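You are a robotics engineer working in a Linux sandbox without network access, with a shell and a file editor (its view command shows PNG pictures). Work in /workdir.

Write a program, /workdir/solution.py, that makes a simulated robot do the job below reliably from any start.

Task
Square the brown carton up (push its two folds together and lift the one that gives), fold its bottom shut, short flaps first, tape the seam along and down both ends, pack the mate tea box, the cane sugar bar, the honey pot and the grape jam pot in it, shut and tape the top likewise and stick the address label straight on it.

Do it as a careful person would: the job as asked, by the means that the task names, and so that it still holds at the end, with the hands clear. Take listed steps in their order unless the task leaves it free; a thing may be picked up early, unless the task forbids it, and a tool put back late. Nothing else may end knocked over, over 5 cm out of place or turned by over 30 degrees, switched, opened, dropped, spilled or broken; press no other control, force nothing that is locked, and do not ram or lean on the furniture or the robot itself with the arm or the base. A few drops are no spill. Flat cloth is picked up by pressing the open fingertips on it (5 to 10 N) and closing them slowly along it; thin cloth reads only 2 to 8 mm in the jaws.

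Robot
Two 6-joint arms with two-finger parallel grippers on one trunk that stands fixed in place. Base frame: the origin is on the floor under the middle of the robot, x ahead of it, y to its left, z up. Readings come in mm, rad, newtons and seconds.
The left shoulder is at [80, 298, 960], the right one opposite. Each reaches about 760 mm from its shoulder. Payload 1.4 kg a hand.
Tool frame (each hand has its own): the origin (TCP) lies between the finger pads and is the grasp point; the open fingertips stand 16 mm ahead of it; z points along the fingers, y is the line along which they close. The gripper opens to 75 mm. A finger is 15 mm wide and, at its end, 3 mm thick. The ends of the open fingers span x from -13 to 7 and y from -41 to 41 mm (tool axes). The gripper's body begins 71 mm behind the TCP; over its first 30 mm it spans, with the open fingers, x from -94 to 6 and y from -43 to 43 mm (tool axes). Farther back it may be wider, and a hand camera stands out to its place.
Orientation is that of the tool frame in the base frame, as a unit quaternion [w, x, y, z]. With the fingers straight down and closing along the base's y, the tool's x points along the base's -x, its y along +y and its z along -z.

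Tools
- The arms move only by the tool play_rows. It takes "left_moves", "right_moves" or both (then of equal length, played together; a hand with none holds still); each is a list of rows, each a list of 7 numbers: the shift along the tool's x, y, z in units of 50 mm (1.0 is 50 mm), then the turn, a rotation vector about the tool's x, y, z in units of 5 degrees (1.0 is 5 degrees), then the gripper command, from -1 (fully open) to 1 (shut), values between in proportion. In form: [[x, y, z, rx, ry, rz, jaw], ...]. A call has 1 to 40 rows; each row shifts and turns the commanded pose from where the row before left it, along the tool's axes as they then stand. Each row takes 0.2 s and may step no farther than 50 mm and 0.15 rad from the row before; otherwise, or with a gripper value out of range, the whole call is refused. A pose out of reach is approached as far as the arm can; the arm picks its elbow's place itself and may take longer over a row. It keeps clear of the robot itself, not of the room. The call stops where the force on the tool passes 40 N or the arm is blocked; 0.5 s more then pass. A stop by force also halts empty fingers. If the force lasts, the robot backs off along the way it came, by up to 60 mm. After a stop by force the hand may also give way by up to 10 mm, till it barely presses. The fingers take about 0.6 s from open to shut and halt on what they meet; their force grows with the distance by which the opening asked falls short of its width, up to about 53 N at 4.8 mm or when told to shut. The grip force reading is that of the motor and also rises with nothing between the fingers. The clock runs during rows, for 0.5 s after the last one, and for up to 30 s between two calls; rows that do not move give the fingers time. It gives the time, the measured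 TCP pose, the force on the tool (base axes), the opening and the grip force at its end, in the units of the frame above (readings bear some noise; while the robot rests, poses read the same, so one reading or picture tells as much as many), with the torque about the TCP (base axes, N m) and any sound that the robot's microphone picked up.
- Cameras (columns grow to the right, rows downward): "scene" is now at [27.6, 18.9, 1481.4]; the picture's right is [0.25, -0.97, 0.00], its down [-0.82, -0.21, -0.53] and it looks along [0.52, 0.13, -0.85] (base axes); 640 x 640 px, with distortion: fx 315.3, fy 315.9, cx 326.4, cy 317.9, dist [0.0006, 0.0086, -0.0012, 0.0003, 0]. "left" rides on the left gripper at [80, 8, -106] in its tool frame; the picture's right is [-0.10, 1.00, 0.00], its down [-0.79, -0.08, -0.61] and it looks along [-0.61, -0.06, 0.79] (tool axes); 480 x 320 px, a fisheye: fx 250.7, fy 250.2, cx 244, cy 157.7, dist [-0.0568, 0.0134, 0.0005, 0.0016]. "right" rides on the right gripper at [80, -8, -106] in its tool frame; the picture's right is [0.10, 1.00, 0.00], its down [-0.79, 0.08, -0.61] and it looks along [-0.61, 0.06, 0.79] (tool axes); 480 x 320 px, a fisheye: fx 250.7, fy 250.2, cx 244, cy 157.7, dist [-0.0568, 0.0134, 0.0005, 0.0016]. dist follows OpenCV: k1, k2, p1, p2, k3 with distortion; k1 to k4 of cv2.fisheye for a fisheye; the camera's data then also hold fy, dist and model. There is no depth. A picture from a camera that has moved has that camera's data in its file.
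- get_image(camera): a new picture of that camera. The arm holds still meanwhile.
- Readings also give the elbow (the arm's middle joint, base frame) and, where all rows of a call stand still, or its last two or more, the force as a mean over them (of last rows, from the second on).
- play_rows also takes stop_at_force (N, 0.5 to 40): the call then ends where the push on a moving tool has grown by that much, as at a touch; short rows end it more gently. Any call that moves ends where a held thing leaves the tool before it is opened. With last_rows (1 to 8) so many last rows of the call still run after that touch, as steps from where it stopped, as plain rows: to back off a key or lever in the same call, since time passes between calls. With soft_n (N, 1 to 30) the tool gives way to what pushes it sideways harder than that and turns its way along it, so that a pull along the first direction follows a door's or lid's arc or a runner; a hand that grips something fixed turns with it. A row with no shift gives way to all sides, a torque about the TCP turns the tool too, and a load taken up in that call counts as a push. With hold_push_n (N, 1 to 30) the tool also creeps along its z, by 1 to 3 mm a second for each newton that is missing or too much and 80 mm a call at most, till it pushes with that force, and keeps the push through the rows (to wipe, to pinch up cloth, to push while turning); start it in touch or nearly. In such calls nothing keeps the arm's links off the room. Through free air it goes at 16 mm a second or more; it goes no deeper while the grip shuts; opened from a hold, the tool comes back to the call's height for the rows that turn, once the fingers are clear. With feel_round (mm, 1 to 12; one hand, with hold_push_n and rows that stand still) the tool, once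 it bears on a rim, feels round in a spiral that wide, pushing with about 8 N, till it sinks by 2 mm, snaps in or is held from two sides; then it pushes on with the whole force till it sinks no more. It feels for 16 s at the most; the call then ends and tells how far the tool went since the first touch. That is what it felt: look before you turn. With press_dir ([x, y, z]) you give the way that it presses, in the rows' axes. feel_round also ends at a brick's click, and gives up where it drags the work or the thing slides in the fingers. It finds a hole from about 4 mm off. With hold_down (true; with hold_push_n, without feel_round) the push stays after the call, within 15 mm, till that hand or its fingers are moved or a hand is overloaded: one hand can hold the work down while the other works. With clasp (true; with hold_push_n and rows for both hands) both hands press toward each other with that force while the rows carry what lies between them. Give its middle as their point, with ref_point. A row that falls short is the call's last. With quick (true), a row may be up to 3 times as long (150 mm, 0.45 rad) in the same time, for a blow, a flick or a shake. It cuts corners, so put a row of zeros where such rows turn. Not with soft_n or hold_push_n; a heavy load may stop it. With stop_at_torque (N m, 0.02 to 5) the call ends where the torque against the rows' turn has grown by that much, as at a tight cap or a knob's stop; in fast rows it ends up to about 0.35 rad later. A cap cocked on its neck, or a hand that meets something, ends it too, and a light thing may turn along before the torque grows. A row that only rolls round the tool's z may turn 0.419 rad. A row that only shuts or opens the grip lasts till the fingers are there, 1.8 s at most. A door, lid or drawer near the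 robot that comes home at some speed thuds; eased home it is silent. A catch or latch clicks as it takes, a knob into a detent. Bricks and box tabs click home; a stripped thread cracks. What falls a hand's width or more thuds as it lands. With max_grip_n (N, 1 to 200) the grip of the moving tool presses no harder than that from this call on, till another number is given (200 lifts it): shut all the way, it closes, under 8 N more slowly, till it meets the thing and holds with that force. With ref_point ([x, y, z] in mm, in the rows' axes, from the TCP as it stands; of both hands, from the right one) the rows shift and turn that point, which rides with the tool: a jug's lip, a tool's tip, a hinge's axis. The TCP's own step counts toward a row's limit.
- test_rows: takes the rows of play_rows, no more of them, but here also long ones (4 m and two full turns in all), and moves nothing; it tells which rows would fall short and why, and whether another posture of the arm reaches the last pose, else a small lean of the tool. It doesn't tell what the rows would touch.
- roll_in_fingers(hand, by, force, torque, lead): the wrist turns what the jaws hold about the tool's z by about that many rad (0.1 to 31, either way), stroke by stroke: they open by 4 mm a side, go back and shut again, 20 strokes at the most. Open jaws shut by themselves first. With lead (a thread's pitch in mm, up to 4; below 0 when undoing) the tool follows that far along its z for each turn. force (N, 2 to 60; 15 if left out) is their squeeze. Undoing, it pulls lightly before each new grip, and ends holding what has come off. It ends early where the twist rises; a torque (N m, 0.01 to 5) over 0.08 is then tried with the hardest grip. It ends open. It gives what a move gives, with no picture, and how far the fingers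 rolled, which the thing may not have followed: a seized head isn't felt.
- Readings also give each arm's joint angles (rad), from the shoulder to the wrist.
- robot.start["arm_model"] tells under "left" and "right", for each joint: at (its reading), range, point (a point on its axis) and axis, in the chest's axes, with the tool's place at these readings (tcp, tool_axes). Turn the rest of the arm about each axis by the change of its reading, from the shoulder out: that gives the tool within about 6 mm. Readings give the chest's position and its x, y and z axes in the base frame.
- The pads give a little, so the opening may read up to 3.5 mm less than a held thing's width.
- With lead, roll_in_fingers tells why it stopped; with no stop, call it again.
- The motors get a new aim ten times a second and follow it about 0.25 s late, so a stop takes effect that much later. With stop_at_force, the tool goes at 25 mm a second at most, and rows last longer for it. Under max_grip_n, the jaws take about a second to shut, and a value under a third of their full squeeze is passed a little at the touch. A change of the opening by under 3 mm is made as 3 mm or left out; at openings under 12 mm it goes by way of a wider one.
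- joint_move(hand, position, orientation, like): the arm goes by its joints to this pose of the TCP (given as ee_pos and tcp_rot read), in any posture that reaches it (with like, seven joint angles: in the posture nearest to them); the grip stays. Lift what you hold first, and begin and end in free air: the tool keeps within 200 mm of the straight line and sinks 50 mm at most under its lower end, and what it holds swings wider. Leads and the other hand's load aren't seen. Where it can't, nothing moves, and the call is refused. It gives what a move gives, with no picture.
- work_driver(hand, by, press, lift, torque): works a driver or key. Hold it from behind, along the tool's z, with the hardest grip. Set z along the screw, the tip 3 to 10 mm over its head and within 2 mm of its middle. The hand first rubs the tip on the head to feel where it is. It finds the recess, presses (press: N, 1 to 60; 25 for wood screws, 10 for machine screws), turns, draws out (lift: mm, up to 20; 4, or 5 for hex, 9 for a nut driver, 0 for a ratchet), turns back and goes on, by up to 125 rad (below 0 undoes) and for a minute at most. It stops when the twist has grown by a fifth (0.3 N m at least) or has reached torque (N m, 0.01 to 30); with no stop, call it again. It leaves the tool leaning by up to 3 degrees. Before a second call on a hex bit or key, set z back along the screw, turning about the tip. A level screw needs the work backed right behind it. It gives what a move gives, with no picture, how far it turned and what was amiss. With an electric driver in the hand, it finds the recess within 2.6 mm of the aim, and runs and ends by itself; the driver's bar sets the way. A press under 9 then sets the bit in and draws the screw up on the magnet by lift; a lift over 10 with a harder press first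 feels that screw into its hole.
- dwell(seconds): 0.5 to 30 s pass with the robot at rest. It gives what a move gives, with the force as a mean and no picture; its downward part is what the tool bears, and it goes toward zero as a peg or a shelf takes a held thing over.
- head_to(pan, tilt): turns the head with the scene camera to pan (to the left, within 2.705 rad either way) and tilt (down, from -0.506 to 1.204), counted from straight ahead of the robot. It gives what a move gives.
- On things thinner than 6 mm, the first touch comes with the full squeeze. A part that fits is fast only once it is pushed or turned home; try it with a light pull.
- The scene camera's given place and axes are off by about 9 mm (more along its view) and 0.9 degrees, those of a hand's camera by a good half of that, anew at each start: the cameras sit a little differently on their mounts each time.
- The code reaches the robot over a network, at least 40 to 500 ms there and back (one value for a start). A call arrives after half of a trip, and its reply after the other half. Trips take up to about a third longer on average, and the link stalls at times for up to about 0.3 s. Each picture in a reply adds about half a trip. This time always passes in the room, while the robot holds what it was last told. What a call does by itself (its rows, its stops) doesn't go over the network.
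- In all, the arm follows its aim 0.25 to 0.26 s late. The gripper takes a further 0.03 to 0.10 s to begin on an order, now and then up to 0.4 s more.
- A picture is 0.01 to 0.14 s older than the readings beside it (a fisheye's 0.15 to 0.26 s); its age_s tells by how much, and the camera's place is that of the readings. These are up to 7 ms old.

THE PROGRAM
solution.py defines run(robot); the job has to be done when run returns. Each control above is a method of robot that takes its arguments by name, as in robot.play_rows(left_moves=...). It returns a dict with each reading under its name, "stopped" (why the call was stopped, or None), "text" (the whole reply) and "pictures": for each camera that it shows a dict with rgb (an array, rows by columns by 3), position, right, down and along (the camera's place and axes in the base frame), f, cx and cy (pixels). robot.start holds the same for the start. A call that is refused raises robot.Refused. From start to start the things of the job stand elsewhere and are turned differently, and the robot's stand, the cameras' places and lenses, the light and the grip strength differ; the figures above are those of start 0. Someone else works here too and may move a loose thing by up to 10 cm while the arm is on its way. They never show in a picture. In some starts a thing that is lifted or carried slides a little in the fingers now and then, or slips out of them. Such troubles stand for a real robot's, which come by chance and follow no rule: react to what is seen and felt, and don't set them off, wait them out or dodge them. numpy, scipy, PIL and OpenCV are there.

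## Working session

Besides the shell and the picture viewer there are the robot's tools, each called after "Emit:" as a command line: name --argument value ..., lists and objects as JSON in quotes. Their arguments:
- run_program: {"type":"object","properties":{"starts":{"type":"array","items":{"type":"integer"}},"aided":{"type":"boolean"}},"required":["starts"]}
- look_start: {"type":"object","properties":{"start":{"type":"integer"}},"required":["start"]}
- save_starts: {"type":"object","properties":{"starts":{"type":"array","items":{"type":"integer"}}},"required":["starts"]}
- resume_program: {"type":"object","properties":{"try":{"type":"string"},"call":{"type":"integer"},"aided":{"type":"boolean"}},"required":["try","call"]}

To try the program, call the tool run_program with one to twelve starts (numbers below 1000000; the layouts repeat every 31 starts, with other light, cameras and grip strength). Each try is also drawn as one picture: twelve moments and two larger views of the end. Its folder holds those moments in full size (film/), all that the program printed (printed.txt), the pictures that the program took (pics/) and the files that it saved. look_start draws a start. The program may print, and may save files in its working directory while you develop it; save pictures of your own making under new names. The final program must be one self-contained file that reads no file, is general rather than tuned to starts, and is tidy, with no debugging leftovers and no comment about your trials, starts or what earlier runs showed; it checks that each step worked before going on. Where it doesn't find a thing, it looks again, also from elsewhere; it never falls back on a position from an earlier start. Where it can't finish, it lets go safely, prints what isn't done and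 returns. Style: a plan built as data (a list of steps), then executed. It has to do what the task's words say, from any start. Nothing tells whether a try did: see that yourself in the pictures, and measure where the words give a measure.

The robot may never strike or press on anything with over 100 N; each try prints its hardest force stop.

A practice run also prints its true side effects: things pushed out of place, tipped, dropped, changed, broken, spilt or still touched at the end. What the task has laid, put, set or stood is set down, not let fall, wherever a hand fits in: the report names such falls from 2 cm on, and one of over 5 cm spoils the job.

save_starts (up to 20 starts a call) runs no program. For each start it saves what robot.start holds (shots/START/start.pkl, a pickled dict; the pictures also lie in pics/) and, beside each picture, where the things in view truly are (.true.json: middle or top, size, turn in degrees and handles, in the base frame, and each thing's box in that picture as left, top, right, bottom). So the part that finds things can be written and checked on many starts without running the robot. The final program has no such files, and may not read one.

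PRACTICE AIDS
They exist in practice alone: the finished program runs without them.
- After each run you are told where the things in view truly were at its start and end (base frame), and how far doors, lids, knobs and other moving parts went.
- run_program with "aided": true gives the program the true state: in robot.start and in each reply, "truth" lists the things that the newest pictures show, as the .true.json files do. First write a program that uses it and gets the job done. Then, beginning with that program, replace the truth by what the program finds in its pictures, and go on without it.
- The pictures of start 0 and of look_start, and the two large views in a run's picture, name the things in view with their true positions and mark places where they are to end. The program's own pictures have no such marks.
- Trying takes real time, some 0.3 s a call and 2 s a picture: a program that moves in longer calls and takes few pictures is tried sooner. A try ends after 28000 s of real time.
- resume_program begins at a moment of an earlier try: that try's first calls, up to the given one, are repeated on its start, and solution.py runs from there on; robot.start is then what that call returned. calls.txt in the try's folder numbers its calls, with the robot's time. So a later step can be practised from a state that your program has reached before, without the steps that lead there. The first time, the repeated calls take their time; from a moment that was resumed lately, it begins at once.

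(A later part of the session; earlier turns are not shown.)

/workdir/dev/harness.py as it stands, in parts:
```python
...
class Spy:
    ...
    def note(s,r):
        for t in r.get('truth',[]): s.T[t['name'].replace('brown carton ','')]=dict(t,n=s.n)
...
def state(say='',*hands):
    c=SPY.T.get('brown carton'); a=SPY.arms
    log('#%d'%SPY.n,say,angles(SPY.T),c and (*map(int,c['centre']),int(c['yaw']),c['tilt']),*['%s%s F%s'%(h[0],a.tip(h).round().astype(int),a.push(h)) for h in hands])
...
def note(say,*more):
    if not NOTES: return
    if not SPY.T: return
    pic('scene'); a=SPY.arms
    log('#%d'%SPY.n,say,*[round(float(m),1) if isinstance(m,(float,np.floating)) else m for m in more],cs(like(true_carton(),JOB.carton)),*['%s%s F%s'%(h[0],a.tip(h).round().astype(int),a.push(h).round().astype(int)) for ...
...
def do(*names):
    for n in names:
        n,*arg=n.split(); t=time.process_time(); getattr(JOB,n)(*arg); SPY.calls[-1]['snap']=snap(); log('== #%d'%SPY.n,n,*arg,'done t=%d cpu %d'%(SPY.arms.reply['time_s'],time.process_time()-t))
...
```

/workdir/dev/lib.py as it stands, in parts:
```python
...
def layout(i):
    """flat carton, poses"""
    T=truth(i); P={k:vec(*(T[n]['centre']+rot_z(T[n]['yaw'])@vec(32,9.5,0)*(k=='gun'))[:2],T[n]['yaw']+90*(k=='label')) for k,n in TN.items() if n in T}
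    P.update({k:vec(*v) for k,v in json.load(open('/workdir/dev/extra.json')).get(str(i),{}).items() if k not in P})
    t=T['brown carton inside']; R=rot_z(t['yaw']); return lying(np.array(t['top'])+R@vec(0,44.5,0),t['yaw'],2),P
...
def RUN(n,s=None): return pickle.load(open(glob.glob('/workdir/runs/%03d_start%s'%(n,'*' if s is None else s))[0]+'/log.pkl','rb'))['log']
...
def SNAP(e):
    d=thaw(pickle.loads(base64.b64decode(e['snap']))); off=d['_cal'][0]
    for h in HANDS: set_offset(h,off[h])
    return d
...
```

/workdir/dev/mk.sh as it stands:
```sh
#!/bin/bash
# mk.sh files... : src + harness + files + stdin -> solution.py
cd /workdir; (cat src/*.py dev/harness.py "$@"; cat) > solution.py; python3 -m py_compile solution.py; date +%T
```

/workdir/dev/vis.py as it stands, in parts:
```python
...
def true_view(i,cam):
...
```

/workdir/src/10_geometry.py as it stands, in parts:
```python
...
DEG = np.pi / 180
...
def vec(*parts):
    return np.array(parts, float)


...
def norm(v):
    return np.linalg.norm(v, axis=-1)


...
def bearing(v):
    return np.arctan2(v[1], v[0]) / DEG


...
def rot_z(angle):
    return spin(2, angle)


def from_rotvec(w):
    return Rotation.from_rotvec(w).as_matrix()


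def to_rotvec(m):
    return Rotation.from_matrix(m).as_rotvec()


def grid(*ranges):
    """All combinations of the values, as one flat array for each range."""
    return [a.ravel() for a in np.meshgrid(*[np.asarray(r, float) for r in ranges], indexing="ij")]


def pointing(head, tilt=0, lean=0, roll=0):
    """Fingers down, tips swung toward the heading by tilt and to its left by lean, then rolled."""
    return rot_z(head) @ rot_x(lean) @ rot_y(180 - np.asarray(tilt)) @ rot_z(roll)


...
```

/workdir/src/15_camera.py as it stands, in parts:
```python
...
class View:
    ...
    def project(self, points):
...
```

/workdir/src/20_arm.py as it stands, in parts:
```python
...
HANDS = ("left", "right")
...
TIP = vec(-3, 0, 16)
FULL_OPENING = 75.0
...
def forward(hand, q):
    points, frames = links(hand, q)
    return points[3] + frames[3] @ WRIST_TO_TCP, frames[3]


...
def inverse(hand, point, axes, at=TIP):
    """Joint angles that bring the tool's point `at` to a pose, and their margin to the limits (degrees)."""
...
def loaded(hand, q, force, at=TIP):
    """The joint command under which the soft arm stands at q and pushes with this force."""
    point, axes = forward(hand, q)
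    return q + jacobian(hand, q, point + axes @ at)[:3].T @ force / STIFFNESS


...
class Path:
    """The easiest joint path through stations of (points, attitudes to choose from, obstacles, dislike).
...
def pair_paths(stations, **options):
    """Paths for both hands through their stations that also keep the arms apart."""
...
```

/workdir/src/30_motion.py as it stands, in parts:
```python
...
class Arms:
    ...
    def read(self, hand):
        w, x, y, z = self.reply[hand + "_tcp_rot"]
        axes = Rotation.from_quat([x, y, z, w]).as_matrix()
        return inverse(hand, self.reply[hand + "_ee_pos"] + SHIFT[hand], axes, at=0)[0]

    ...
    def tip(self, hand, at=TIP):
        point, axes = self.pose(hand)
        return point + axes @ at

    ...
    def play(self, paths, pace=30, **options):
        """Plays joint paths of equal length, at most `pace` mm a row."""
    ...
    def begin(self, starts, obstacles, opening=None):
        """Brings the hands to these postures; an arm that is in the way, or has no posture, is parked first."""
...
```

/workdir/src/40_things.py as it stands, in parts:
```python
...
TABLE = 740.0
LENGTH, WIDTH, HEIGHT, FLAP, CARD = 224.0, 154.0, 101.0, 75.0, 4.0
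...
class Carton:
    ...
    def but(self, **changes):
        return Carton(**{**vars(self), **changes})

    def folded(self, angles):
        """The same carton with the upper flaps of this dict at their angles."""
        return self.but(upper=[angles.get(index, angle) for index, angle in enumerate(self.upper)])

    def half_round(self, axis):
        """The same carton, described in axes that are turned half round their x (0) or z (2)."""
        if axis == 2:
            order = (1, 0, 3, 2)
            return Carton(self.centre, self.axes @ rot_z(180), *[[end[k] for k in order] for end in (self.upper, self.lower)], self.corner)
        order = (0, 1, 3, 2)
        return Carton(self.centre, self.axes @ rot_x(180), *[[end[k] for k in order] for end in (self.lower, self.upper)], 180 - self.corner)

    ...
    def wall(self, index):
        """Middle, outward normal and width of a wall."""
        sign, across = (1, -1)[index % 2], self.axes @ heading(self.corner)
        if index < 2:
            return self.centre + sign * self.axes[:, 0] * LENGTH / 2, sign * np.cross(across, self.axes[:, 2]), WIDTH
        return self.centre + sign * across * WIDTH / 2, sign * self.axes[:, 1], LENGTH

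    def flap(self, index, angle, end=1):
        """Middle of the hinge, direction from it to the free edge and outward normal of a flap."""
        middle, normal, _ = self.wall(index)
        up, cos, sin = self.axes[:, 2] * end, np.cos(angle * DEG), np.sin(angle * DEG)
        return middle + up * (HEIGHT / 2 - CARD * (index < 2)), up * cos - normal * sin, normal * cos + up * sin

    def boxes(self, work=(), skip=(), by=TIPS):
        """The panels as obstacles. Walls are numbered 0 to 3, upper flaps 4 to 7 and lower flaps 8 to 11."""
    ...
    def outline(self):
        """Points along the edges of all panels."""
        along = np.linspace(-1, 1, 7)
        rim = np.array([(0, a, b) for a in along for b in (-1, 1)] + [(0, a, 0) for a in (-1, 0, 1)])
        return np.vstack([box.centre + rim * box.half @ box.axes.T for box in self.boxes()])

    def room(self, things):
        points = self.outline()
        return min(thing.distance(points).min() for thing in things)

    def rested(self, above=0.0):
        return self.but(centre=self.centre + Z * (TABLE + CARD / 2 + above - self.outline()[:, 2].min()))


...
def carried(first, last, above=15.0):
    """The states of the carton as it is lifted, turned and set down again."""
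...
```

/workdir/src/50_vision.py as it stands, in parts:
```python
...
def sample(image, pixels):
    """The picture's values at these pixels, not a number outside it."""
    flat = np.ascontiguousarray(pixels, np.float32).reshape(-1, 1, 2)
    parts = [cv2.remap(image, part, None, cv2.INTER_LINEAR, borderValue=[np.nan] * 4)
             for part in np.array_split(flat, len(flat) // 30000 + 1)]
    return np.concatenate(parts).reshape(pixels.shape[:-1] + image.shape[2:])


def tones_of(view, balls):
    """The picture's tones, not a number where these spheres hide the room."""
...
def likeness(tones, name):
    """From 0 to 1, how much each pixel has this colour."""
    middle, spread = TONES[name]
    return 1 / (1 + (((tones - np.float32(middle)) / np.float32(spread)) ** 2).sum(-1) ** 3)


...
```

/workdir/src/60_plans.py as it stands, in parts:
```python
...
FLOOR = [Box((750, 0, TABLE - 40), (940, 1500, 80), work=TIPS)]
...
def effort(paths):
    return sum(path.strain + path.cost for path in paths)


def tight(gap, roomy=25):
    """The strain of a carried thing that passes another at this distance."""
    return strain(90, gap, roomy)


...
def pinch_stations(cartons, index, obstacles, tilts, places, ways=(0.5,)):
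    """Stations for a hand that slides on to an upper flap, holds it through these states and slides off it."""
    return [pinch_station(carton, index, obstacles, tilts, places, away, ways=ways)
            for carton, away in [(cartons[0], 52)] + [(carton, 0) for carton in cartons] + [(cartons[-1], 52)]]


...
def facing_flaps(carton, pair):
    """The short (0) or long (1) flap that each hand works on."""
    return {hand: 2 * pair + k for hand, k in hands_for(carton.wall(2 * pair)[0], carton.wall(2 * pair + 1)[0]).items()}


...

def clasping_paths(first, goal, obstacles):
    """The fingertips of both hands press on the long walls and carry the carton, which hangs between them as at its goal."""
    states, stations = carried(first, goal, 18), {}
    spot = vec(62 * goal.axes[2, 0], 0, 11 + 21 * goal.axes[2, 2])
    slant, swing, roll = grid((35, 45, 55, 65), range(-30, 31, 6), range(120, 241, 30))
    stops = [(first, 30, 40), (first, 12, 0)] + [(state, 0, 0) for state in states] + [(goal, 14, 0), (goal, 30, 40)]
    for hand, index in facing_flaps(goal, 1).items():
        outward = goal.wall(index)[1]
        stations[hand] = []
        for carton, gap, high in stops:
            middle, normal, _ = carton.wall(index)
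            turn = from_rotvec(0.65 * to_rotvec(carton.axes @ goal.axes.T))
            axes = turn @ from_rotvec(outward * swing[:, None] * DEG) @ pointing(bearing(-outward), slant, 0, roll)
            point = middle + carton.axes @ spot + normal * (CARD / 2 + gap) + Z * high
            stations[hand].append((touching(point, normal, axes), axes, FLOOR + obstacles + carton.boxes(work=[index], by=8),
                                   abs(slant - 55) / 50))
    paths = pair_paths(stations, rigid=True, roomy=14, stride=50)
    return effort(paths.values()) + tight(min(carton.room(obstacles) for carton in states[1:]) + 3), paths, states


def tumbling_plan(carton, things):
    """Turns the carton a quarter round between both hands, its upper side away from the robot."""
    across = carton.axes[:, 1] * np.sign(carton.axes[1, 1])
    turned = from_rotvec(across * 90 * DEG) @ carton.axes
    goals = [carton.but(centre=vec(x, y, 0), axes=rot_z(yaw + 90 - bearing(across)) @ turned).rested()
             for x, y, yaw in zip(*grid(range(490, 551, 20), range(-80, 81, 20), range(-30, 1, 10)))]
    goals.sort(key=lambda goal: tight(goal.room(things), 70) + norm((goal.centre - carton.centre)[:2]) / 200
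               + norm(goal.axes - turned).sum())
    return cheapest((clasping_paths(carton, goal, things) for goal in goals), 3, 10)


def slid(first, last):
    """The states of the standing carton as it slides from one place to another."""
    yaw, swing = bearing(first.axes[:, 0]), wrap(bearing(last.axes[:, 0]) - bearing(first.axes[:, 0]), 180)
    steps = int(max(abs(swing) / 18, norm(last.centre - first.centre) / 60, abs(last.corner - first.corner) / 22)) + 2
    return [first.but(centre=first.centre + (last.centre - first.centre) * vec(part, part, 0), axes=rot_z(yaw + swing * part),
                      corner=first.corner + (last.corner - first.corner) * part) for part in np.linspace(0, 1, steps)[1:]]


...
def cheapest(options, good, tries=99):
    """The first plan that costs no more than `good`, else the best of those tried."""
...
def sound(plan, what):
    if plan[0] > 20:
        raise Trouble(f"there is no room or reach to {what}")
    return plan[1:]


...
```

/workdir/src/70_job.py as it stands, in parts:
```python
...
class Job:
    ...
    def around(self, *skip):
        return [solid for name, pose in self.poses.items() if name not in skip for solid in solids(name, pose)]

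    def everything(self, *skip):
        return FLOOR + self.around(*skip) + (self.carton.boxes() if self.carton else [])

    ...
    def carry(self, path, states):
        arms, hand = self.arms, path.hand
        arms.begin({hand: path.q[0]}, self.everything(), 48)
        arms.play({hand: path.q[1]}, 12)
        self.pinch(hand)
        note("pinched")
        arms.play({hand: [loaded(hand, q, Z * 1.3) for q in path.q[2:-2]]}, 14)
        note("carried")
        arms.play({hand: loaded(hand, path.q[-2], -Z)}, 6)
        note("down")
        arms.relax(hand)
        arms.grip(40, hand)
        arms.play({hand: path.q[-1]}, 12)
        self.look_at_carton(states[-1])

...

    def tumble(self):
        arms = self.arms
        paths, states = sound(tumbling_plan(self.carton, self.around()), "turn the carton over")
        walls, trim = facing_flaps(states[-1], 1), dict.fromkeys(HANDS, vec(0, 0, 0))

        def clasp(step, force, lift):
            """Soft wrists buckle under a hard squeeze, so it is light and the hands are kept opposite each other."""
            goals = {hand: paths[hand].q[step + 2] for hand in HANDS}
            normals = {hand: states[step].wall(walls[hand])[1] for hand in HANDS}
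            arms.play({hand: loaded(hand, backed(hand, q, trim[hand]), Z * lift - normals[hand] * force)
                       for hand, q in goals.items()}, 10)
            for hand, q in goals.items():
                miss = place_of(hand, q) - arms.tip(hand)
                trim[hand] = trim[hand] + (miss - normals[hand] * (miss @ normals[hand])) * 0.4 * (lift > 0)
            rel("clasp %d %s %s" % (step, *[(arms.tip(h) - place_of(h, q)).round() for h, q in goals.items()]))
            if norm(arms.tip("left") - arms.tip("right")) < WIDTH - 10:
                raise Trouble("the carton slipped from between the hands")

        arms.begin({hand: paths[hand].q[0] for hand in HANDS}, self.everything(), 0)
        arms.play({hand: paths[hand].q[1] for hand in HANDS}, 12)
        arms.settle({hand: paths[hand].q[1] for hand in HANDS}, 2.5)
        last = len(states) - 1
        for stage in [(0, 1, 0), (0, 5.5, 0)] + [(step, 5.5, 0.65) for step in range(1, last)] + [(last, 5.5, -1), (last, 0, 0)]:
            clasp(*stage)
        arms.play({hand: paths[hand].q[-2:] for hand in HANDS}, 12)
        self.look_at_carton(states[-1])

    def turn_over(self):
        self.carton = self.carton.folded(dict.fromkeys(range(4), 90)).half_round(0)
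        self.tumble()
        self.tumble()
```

```bash
cd /workdir; python3 - <<'EOF'
p='src/60_plans.py'; s=open(p).read()
i=s.index('def clasping_paths'); j=s.index('def slid(first')
s=s[:i]+'''def clasping_paths(first, goal, obstacles):
    """Both hands press the pad of one finger on a long wall near its end, and the carton swings round between them."""
    states, stations = carried(first, goal, 15), {}
    spot = vec(84 * goal.axes[2, 0], 0, 9)
    slant, swing, roll = grid((35, 45, 55), range(-30, 31, 6), (90, 270))
    stops = [(first, 30, 30), (first, 12, 0)] + [(state, 0, 0) for state in states] + [(goal, 14, 0), (goal, 25, 50)]
    for hand, index in facing_flaps(goal, 1).items():
        outward = goal.wall(index)[1]
        stations[hand] = []
        for carton, gap, high in stops:
            middle, normal, _ = carton.wall(index)
            turn = from_rotvec(0.7 * to_rotvec(carton.axes @ goal.axes.T))
            axes = turn @ from_rotvec(outward * swing[:, None] * DEG) @ pointing(bearing(-outward), slant, 0, roll)
            inward = axes[:, :, 1] * -np.sign(axes[:, :, 1] @ normal)[:, None]
            point = middle + carton.axes @ spot + normal * (CARD / 2 + gap) + Z * high + inward * FULL_OPENING / 2
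            stations[hand].append((point, axes, FLOOR + obstacles + carton.boxes(work=[index], by=8), abs(slant - 45) / 30))
    paths = pair_paths(stations, opening=FULL_OPENING, rigid=True, roomy=14, stride=50)
    return effort(paths.values()) + tight(min(carton.room(obstacles) for carton in states[1:]) + 3), paths, states


def tumbling_plan(carton, things):
    """Turns the carton a quarter round between both hands, its upper side away from the robot."""
    across = carton.axes[:, 1] * np.sign(carton.axes[1, 1])
    turned = from_rotvec(across * 90 * DEG) @ carton.axes
    goals = [carton.but(centre=vec(x, y, 0), axes=rot_z(yaw + 90 - bearing(across)) @ turned).rested()
             for x, y, yaw in zip(*grid(range(490, 551, 20), range(-80, 81, 20), range(-40, 1, 10)))]
    goals.sort(key=lambda goal: tight(goal.room(things), 70) + norm((goal.centre - carton.centre)[:2]) / 200
               + norm(goal.axes - turned).sum())
    return cheapest((clasping_paths(carton, goal, things) for goal in goals), 3, 10)


'''+s[j:]
open(p,'w').write(s)
p='src/70_job.py'; s=open(p).read()
s=s.replace('''        arms.begin({hand: paths[hand].q[0] for hand in HANDS}, self.everything(), 0)
        arms.play({hand: paths[hand].q[1] for hand in HANDS}, 12)
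        arms.settle''','''        arms.begin({hand: paths[hand].q[0] for hand in HANDS}, self.everything(), FULL_OPENING)
        arms.play({hand: paths[hand].q[1] for hand in HANDS}, 12)
        arms.settle''')
s=s.replace('''Z * lift - normals[hand] * force)
                       for''','''Z * lift - normals[hand] * force, pads[hand])
                       for''')
s=s.replace('''        def clasp(step''','''        pads = {hand: TIP + Y * FULL_OPENING / 2 * np.sign(forward(hand, paths[hand].q[2])[1][:, 1] @ states[0].wall(walls[hand])[1])
                for hand in HANDS}

        def clasp(step''')
s=s.replace('''norm(arms.tip("left") - arms.tip("right")) < WIDTH - 10''','''norm(arms.tip("left", pads["left"]) - arms.tip("right", pads["right"])) < WIDTH - 10''')
open(p,'w').write(s)
EOF
cat > dev/_t.py <<'EOF'
from lib import *
e=RUN(76,9)[-1]; d=SNAP(e); th=around(d['poses']); c=d['carton'].folded(dict.fromkeys(range(4), 90)).half_round(0)
for k in range(1):
    t=time.time(); cost,paths,st=tumbling_plan(c,th); c=st[-1]
    print(cost,len(st),c.centre,c.axes.round(2).tolist(),time.time()-t)
    for h,p in paths.items(): print(h,p.strain,p.cost,p.picks[0],(p.q[[0,2,-3]]/DEG).round().tolist())
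EOF
cd dev; OMP_NUM_THREADS=1 python3 _t.py
```

```text
174.89311456699338 9 [490.  -40.  856.7] [[0.0, -0.34, -0.94], [-0.0, -0.94, 0.34], [-1.0, 0.0, -0.0]] 5.852577209472656
left 120.30218346903226 24.702257510650533 47 [[-3.0, 33.0, 144.0, -82.0, -76.0, 1.0], [-8.0, 41.0, 145.0, -93.0, -70.0, -0.0], [-16.0, 51.0, 46.0, 65.0, -57.0, 7.0]]
right 27.177828120671336 2.710845466639256 36 [[59.0, 2.0, 169.0, -68.0, -36.0, 18.0], [60.0, 20.0, 163.0, -79.0, -37.0, 19.0], [13.0, 12.0, 104.0, 28.0, 31.0, 39.0]]
```

```bash
cd /workdir; python3 - <<'EOF'
p='src/40_things.py'; s=open(p).read()
s=s.rstrip('\n')+'''


def crosswise(carton):
    """The level direction across the carton's long walls that points to the left."""
    return carton.axes[:, 1] * np.sign(carton.axes[1, 1])


def tumbled(first, goal, spot, hanging):
    """The states of the carton as it is lifted at a spot till it hangs at this angle, and rolled down on its next side."""
    feet = np.array([point for point in goal.outline() if point[2] < TABLE + 8])
    edge, falling, rising = feet[(feet @ np.cross(crosswise(goal), Z)).argmin()], [], []
    for angle in np.linspace(hanging, 90, int((90 - hanging) / 12) + 2):
        back = from_rotvec(crosswise(goal) * (angle - 90) * DEG)
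        falling.append(goal.but(centre=edge + back @ (goal.centre - edge), axes=back @ goal.axes))
    swing = bearing(crosswise(goal)) - bearing(crosswise(first))
    for part in np.linspace(0, 1, 7):
        axes = rot_z(swing * part) @ from_rotvec(crosswise(first) * hanging * part * DEG) @ first.axes
        place = first.place(*spot) + (falling[0].place(*spot) - first.place(*spot)) * part
        rising.append(first.but(centre=place - axes @ spot, axes=axes).rested(min(14, 30 * part)))
    return rising + falling


'''
open(p,'w').write(s)
p='src/60_plans.py'; s=open(p).read()
i=s.index('def clasping_paths'); j=s.index('def slid(first')
s=s[:i]+'''def clasping_paths(first, goal, obstacles):
    """Both hands press the pad of one finger on a long wall near its upper corner, and swing the carton on to its end."""
    spot = vec(87 * goal.axes[2, 0], 0, -24)
    states, stations = tumbled(first, goal, spot, 66), {}
    slant, swing, roll = grid((40, 47, 54), range(-60, 61, 10), (90, 270))
    stops = [(first, 30, 30), (first, 12, 0)] + [(state, 0, 0) for state in states] + [(goal, 14, 0), (goal, 25, 50)]
    for hand, index in facing_flaps(goal, 1).items():
        stations[hand] = []
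        for carton, gap, high in stops:
            middle, normal, _ = carton.wall(index)
            turn = crosswise(carton) * (swing[:, None] + min(np.arccos(min(1, -carton.axes[2, 2])) / DEG, 60) - 60)
            axes = from_rotvec(turn * DEG) @ pointing(bearing(-normal), slant, 0, roll)
            inward = axes[:, :, 1] * -np.sign(axes[:, :, 1] @ normal)[:, None]
            point = middle + carton.axes @ spot + normal * (CARD / 2 + gap) + Z * high + inward * FULL_OPENING / 2
            stations[hand].append((point, axes, FLOOR + obstacles + carton.boxes(work=[index], by=8), abs(slant - 50) / 30))
    paths = pair_paths(stations, opening=FULL_OPENING, rigid=True, roomy=14, stride=50)
    return effort(paths.values()) + tight(min(carton.room(obstacles) for carton in states[1:]) + 3), paths, states


def quarter_turned(carton, x, y, yaw):
    """The carton at this place after a quarter turn that takes its upper side away from the robot."""
    across = crosswise(carton)
    return carton.but(centre=vec(x, y, 0), axes=rot_z(yaw + 90 - bearing(across)) @ from_rotvec(across * 90 * DEG) @ carton.axes).rested()


def upending_plan(carton, things):
    goals = [quarter_turned(carton, *place) for place in zip(*grid(range(500, 561, 20), range(-80, 81, 20), range(-40, 1, 10)))]
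    goals.sort(key=lambda goal: tight(goal.room(things), 70) + norm((goal.centre - carton.centre)[:2]) / 200
               + norm(crosswise(goal) - crosswise(carton)))
    return cheapest((clasping_paths(carton, goal, things) for goal in goals), 3, 10)


def righting_path(first, goal, obstacles):
    """One hand pinches the uppermost flap of the carton that stands on its end, and rolls it on to its bottom."""
    index = int(first.axes[2, 0] < 0)
    states = tumbled(first, goal, (first.flap(index, 0)[0] - first.centre) @ first.axes, 36)
    states = [state.folded({index: np.interp(state.axes[2, 2], (0, 0.6, 0.9), (0, -20, 0))}) for state in states]
    stations = pinch_stations(states, index, FLOOR + obstacles, range(-90, 91, 10), (-50, -25, 0, 25, 50), (0.45, 0.95))
    path = min((Path(hand, stations, 36, rigid=True, roomy=14) for hand in HANDS), key=lambda option: effort([option]))
    return effort([path]) + tight(min(carton.room(obstacles) for carton in states[1:]) + 3), path, states


def righting_plan(carton, things):
    goals = [quarter_turned(carton, *place) for place in zip(*grid(range(480, 541, 20), range(-100, 61, 20), range(-65, -24, 10)))]
    goals.sort(key=lambda goal: tight(goal.room(things), 70) + norm(goal.centre[:2] - vec(480, -20)) / 200
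               + crosswise(goal)[1] / 2)
    return cheapest((righting_path(carton, goal, things) for goal in goals), 3, 20)


'''+s[j:]
open(p,'w').write(s)
p='src/70_job.py'; s=open(p).read()
s=s.replace('def tumble(self)','def upend(self)').replace('tumbling_plan','upending_plan')
s=s.replace('''[(0, 1, 0), (0, 5.5, 0)] + [(step, 5.5, 0.65) for step in range(1, last)] + [(last, 5.5, -1), (last, 0, 0)]''','''[(0, 1, 0), (0, 5.5, 0)] + [(step, 5.5, 0.65 * (step < 7)) for step in range(1, last)] + [(last, 5.5, -1), (last, 0, 0)]''')
s=s.replace('''        self.tumble()
        self.tumble()
''','''        self.upend()
        self.carry(*sound(righting_plan(self.carton, self.around()), "set the carton on its bottom"))
''')
s=s.replace('''        arms.play({hand: [loaded(hand, q, Z * 1.3) for q in path.q[2:-2]]}, 14)
''','''        for q in path.q[2:-2]:
            arms.play({hand: loaded(hand, q, Z * 1.3)}, 14)
            note("c")
''')
open(p,'w').write(s)
EOF
cat > dev/_t.py <<'EOF'
from lib import *
e=RUN(76,9)[-1]; d=SNAP(e); th=around(d['poses']); c=d['carton'].folded(dict.fromkeys(range(4), 90)).half_round(0)
t=time.time(); cost,paths,st=upending_plan(c,th); c=st[-1]
print(cost,len(st),c.centre,c.axes.round(2).tolist(),time.time()-t)
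for h,p in paths.items(): print(h,p.strain,p.cost,p.picks[0],(p.q[[0,2,-3]]/DEG).round().tolist())
print([(s.centre.round().tolist()) for s in st])
t=time.time(); cost,p,st=righting_plan(c,th); c=st[-1]
print(cost,len(st),c.centre,c.axes.round(2).tolist(),time.time()-t)
print(p.hand,p.strain,p.cost,p.picks[0],(p.q[[0,2,-3]]/DEG).round().tolist())
print([(s.centre.round().tolist()) for s in st])
EOF
cd dev; OMP_NUM_THREADS=1 python3 _t.py
```

```text
149.93919732816585 11 [500.   20.  856.7] [[0.0, -0.34, -0.94], [-0.0, -0.94, 0.34], [-1.0, 0.0, -0.0]] 7.130910158157349
left 125.48851421004656 24.260135236543025 7 [[-8.0, 22.0, 154.0, -86.0, -57.0, -0.0], [-14.0, 32.0, 155.0, -97.0, -51.0, -0.0], [-13.0, 47.0, 48.0, 60.0, -43.0, 8.0]]
right 0.03300839321707473 0.15753948835918496 70 [[31.0, -22.0, 150.0, -6.0, 12.0, 47.0], [35.0, -10.0, 150.0, -18.0, 9.0, 49.0], [9.0, 47.0, 61.0, 56.0, 58.0, 53.0]]
[[465.0, -23.0, 868.0], [468.0, -14.0, 891.0], [469.0, -4.0, 909.0], [466.0, 6.0, 921.0], [462.0, 17.0, 923.0], [455.0, 28.0, 918.0], [448.0, 39.0, 908.0], [448.0, 39.0, 898.0], [467.0, 32.0, 887.0], [485.0, 26.0, 873.0], [500.0, 20.0, 857.0]]
0.7657251925517362 13 [480.  -20.  792.5] [[-0.42, -0.91, -0.0], [0.91, -0.42, 0.0], [-0.0, 0.0, 1.0]] 1.1070780754089355
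right 0.47307950993551057 0.29264568261622564 94 [[70.0, 24.0, 145.0, -78.0, -40.0, -90.0], [64.0, 19.0, 130.0, -50.0, -40.0, -77.0], [28.0, 13.0, 112.0, 5.0, -9.0, -6.0]]
[[500.0, 20.0, 857.0], [487.0, 20.0, 866.0], [474.0, 23.0, 875.0], [463.0, 29.0, 881.0], [453.0, 37.0, 881.0], [446.0, 48.0, 881.0], [443.0, 60.0, 879.0], [443.0, 60.0, 865.0], [452.0, 40.0, 857.0], [461.0, 21.0, 846.0], [469.0, 4.0, 831.0], [475.0, -10.0, 813.0], [480.0, -20.0, 792.0]]
```

```bash
cd /workdir/dev; cat > _t2.py <<'EOF'
from vis import *
import os
for i in range(31):
    if not os.path.exists(f'/workdir/shots/{i}'): continue
    v=true_view(i,'scene'); t=tones_of(v,[])
    x,y=np.meshgrid(np.arange(240,460,2.0),np.arange(-640,641,20.0))
    g=np.nan_to_num(likeness(sample(t,v.project(np.dstack([x,y,x*0+TABLE]))),'table'))>0.5
    first=np.where(g.any(1),x[0][g.argmax(1)],np.nan)
    flat,P=layout(i)
    print(i,first[4::7],'flat minx %.0f'%flat.outline()[:,0].min())
EOF
OMP_NUM_THREADS=1 python3 _t2.py
```

```text
0 [ nan 308. 304. 304. 302. 304. 304. 302. 306.] flat minx 299
1 [302. 302. 302.  nan 302. 304. 304. 306. 320.] flat minx 298
2 [ nan 254. 252. 252. 252.  nan 254. 252. 256.] flat minx 250
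3 [382. 298. 298.  nan 298. 300. 300. 302. 304.] flat minx 287
4 [300. 300. 298.  nan 302. 302. 302. 304. 308.] flat minx 272
5 [294. 294. 296. 298.  nan 302. 304. 308.  nan] flat minx 275
6 [ nan 356. 354. 354.  nan  nan  nan 356. 358.] flat minx 322
7 [302. 302. 304.  nan  nan 304. 304. 302. 350.] flat minx 293
8 [300. 300. 298. 300. 300. 300. 302. 302.  nan] flat minx 354
9 [ nan 402. 402.  nan  nan  nan 402. 402. 402.] flat minx 381
10 [300. 302. 302. 302. 302. 304. 306. 304. 308.] flat minx 389
11 [310. 308. 306. 304. 304. 302. 302. 300. 302.] flat minx 305
12 [ nan 300. 298. 388. 300. 300. 300. 304. 308.] flat minx 323
13 [ nan 250. 250. 252. 254. 254. 256. 260. 298.] flat minx 278
14 [442. 352. 350. 350. 350.  nan 352. 350. 352.] flat minx 328
15 [354. 252. 248. 250. 250. 250. 250. 252. 342.] flat minx 317
16 [306. 306. 304. 302. 302. 300. 306. 304. 418.] flat minx 364
17 [342. 344. 344. 346. 348. 350. 350. 352. 356.] flat minx 351
18 [ nan  nan 302. 304.  nan 304. 304. 308. 328.] flat minx 291
19 [312. 306. 302. 342. 302. 302. 300. 300. 302.] flat minx 321
20 [434. 352. 352. 350. 352. 352. 354. 350. 352.] flat minx 392
21 [302. 304. 302. 302.  nan 304. 304. 308. 308.] flat minx 288
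22 [458. 296. 296. 298. 300. 300. 302. 306. 384.] flat minx 296
23 [ nan 302. 302. 302. 304. 304. 304. 304. 310.] flat minx 354
24 [394. 354. 354.  nan 354. 354. 354. 356.  nan] flat minx 345
25 [416. 346. 348.  nan 350. 352. 352. 354.  nan] flat minx 310
26 [304.  nan 304. 304.  nan  nan  nan 302. 306.] flat minx 273
27 [348. 348. 350.  nan  nan 352. 352. 356. 356.] flat minx 356
28 [ nan 404. 402.  nan  nan  nan 402. 402. 402.] flat minx 367
29 [304. 302. 302. 302. 302. 302. 304. 304.  nan] flat minx 313
30 [388. 302. 302.  nan  nan 298. 298. 296. 298.] flat minx 274
```

```bash
cd /workdir; python3 - <<'EOF'
p='src/60_plans.py'; s=open(p).read()
s=s.replace("[(first, 30, 30), (first, 12, 0)] + [(state, 0, 0) for state in states] + [(goal, 14, 0), (goal, 25, 50)]","[(first, 35), (first, 12)] + [(state, 0) for state in states] + [(goal, 12), (goal, 35)]")
s=s.replace("for carton, gap, high in stops:","for carton, gap in stops:").replace("normal * (CARD / 2 + gap) + Z * high + inward","normal * (CARD / 2 + gap) + inward")
s=s.replace("slant, swing, roll = grid((40, 47, 54), range(-60, 61, 10), (90, 270))","slant, swing, roll, part = grid((40, 47, 54), range(-90, 1, 10), (90, 270), (0.7, 1))")
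s=s.replace("(swing[:, None] + min(np.arccos(min(1, -carton.axes[2, 2])) / DEG, 60) - 60)","(swing + part * min(np.arccos(min(1, -carton.axes[2, 2])) / DEG, 60))[:, None]")
s=s.replace("abs(slant - 50) / 30))","abs(slant - 50) / 30 + (1 - part) * 3))")
s=s.replace("grid(range(500, 561, 20), range(-80, 81, 20), range(-40, 1, 10))","grid(range(520, 561, 20), range(-80, 81, 20), range(-40, 1, 10))")
open(p,'w').write(s)
EOF
cat > dev/_t.py <<'EOF'
from lib import *
e=RUN(76,9)[-1]; d=SNAP(e); th=around(d['poses']); c=d['carton'].folded(dict.fromkeys(range(4), 90)).half_round(0)
for x,y,yaw in ((520,20,-20),(520,-20,-20),(520,-20,0),(520,20,0),(520,40,-30)):
    cost,paths,st=clasping_paths(c,quarter_turned(c,x,y,yaw),th); p=paths['left']
    print(x,y,yaw,cost,p.strain,paths['right'].strain,np.unravel_index(p.picks[0],(3,10,2,2)),[int(inverse('left',*forward('left',q),at=0)[1]) for q in p.q],(p.q[[0,1,-3]]/DEG).round().tolist())
EOF
cd dev; OMP_NUM_THREADS=1 python3 _t.py | sed 's/np.int64//g'
```

```text
520 20 -20 1.8570401234764302 0.5451566617777149 0.033008393217074376 ((1), (1), (1), (0)) [20, 25, 23, 28, 29, 30, 32, 33, 34, 34, 34, 24, 14, 12, 7] [[-4.0, 21.0, 146.0, -59.0, -67.0, 9.0], [-9.0, 20.0, 148.0, -64.0, -63.0, 6.0], [-10.0, 48.0, 52.0, 52.0, -52.0, 13.0]]
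520 -20 -20 1.7467718672324861 0.44031158395678943 0.033008393217074376 ((1), (1), (1), (0)) [20, 25, 23, 29, 31, 33, 34, 36, 37, 37, 35, 24, 13, 11, 7] [[-4.0, 21.0, 146.0, -59.0, -67.0, 9.0], [-9.0, 20.0, 148.0, -64.0, -63.0, 6.0], [-15.0, 49.0, 51.0, 47.0, -50.0, 7.0]]
520 -20 0 29.424106299009406 0.03489108415198675 26.78638683669157 ((2), (1), (1), (1)) [12, 15, 17, 24, 30, 35, 38, 39, 41, 41, 41, 35, 24, 24, 25] [[-2.0, 22.0, 140.0, -48.0, -76.0, 16.0], [-6.0, 22.0, 143.0, -56.0, -72.0, 10.0], [-13.0, 43.0, 62.0, 41.0, -48.0, -19.0]]
520 20 0 29.424106299009413 0.03489108415198675 26.78638683669157 ((2), (1), (1), (1)) [12, 15, 17, 23, 28, 32, 35, 37, 38, 38, 38, 35, 25, 24, 23] [[-2.0, 22.0, 140.0, -48.0, -76.0, 16.0], [-6.0, 22.0, 143.0, -56.0, -72.0, 10.0], [-9.0, 42.0, 62.0, 45.0, -50.0, -13.0]]
520 40 -30 118.73334081318002 94.31673338633917 0.033008393217079685 ((1), (0), (1), (0)) [-3, -4, -5, 23, 21, 21, 22, 25, 20, 23, 25, 16, 8, 4, -2] [[-4.0, 33.0, 149.0, -92.0, -68.0, -0.0], [-8.0, 33.0, 151.0, -93.0, -64.0, -0.0], [-7.0, 53.0, 44.0, 60.0, -60.0, 32.0]]
```

```bash
cd /workdir; python3 - <<'EOF'
p='src/60_plans.py'; s=open(p).read()
s=s.replace("spot = vec(87 * goal.axes[2, 0], 0, -24)","spot = vec(86 * goal.axes[2, 0], 0, 0)").replace("spot, 66)","spot, 72)")
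s=s.replace("near its upper corner","near its end")
s=s.replace("grid((40, 47, 54), range(-90, 1, 10), (90, 270), (0.7, 1))","grid((40, 47, 54), range(-90, -44, 5), (90, 270), (0.75, 0.9))")
s=s.replace("/ DEG, 60))[:, None]","/ DEG, 72))[:, None]")
open(p,'w').write(s)
EOF
cd dev; OMP_NUM_THREADS=1 python3 _t.py | sed 's/np.int64//g'; cd ..;  dev/mk.sh dev/_r.py <<'EOF'
def main(a):
    do('turn_over')
EOF
```

```text
520 20 -20 36.9982045483574 1.4545329719451785 29.595957560704257 ((1), (1), (1), (0)) [7, 3, 2, 27, 28, 30, 32, 34, 25, 27, 22, 10, 8, 2] [[-4.0, 33.0, 148.0, -82.0, -68.0, 5.0], [-8.0, 33.0, 149.0, -85.0, -63.0, 3.0], [-10.0, 49.0, 47.0, 63.0, -51.0, 14.0]]
520 -20 -20 36.99052242012838 1.4545329719451785 29.595957560704257 ((1), (1), (1), (0)) [7, 3, 2, 28, 30, 32, 34, 36, 31, 34, 22, 9, 7, 3] [[-4.0, 33.0, 148.0, -82.0, -68.0, 5.0], [-8.0, 33.0, 149.0, -85.0, -63.0, 3.0], [-15.0, 50.0, 46.0, 58.0, -50.0, 7.0]]
520 -20 0 34.77085861617401 0.03300839321707487 29.595957560704257 ((2), (3), (1), (1)) [13, 16, 18, 25, 30, 35, 37, 39, 39, 39, 31, 18, 18, 18] [[-3.0, 25.0, 137.0, -37.0, -74.0, 21.0], [-7.0, 25.0, 140.0, -47.0, -71.0, 15.0], [-13.0, 46.0, 56.0, 52.0, -50.0, -20.0]]
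520 20 0 34.77085861617401 0.03300839321707487 29.595957560704257 ((2), (3), (1), (1)) [13, 16, 18, 24, 29, 32, 35, 36, 33, 35, 31, 18, 17, 16] [[-3.0, 25.0, 137.0, -37.0, -74.0, 21.0], [-7.0, 25.0, 140.0, -47.0, -71.0, 15.0], [-9.0, 46.0, 56.0, 57.0, -52.0, -14.0]]
520 40 -30 283.4964161479245 196.78143186634682 29.595957560704257 ((0), (0), (1), (0)) [-12, -14, -14, 25, 31, 31, 32, 34, 16, 18, 14, 4, 0, -2] [[-7.0, 40.0, 152.0, -102.0, -58.0, -0.0], [-11.0, 40.0, 153.0, -103.0, -53.0, -0.0], [-9.0, 54.0, 37.0, 71.0, -49.0, 26.0]]
11:47:13
```

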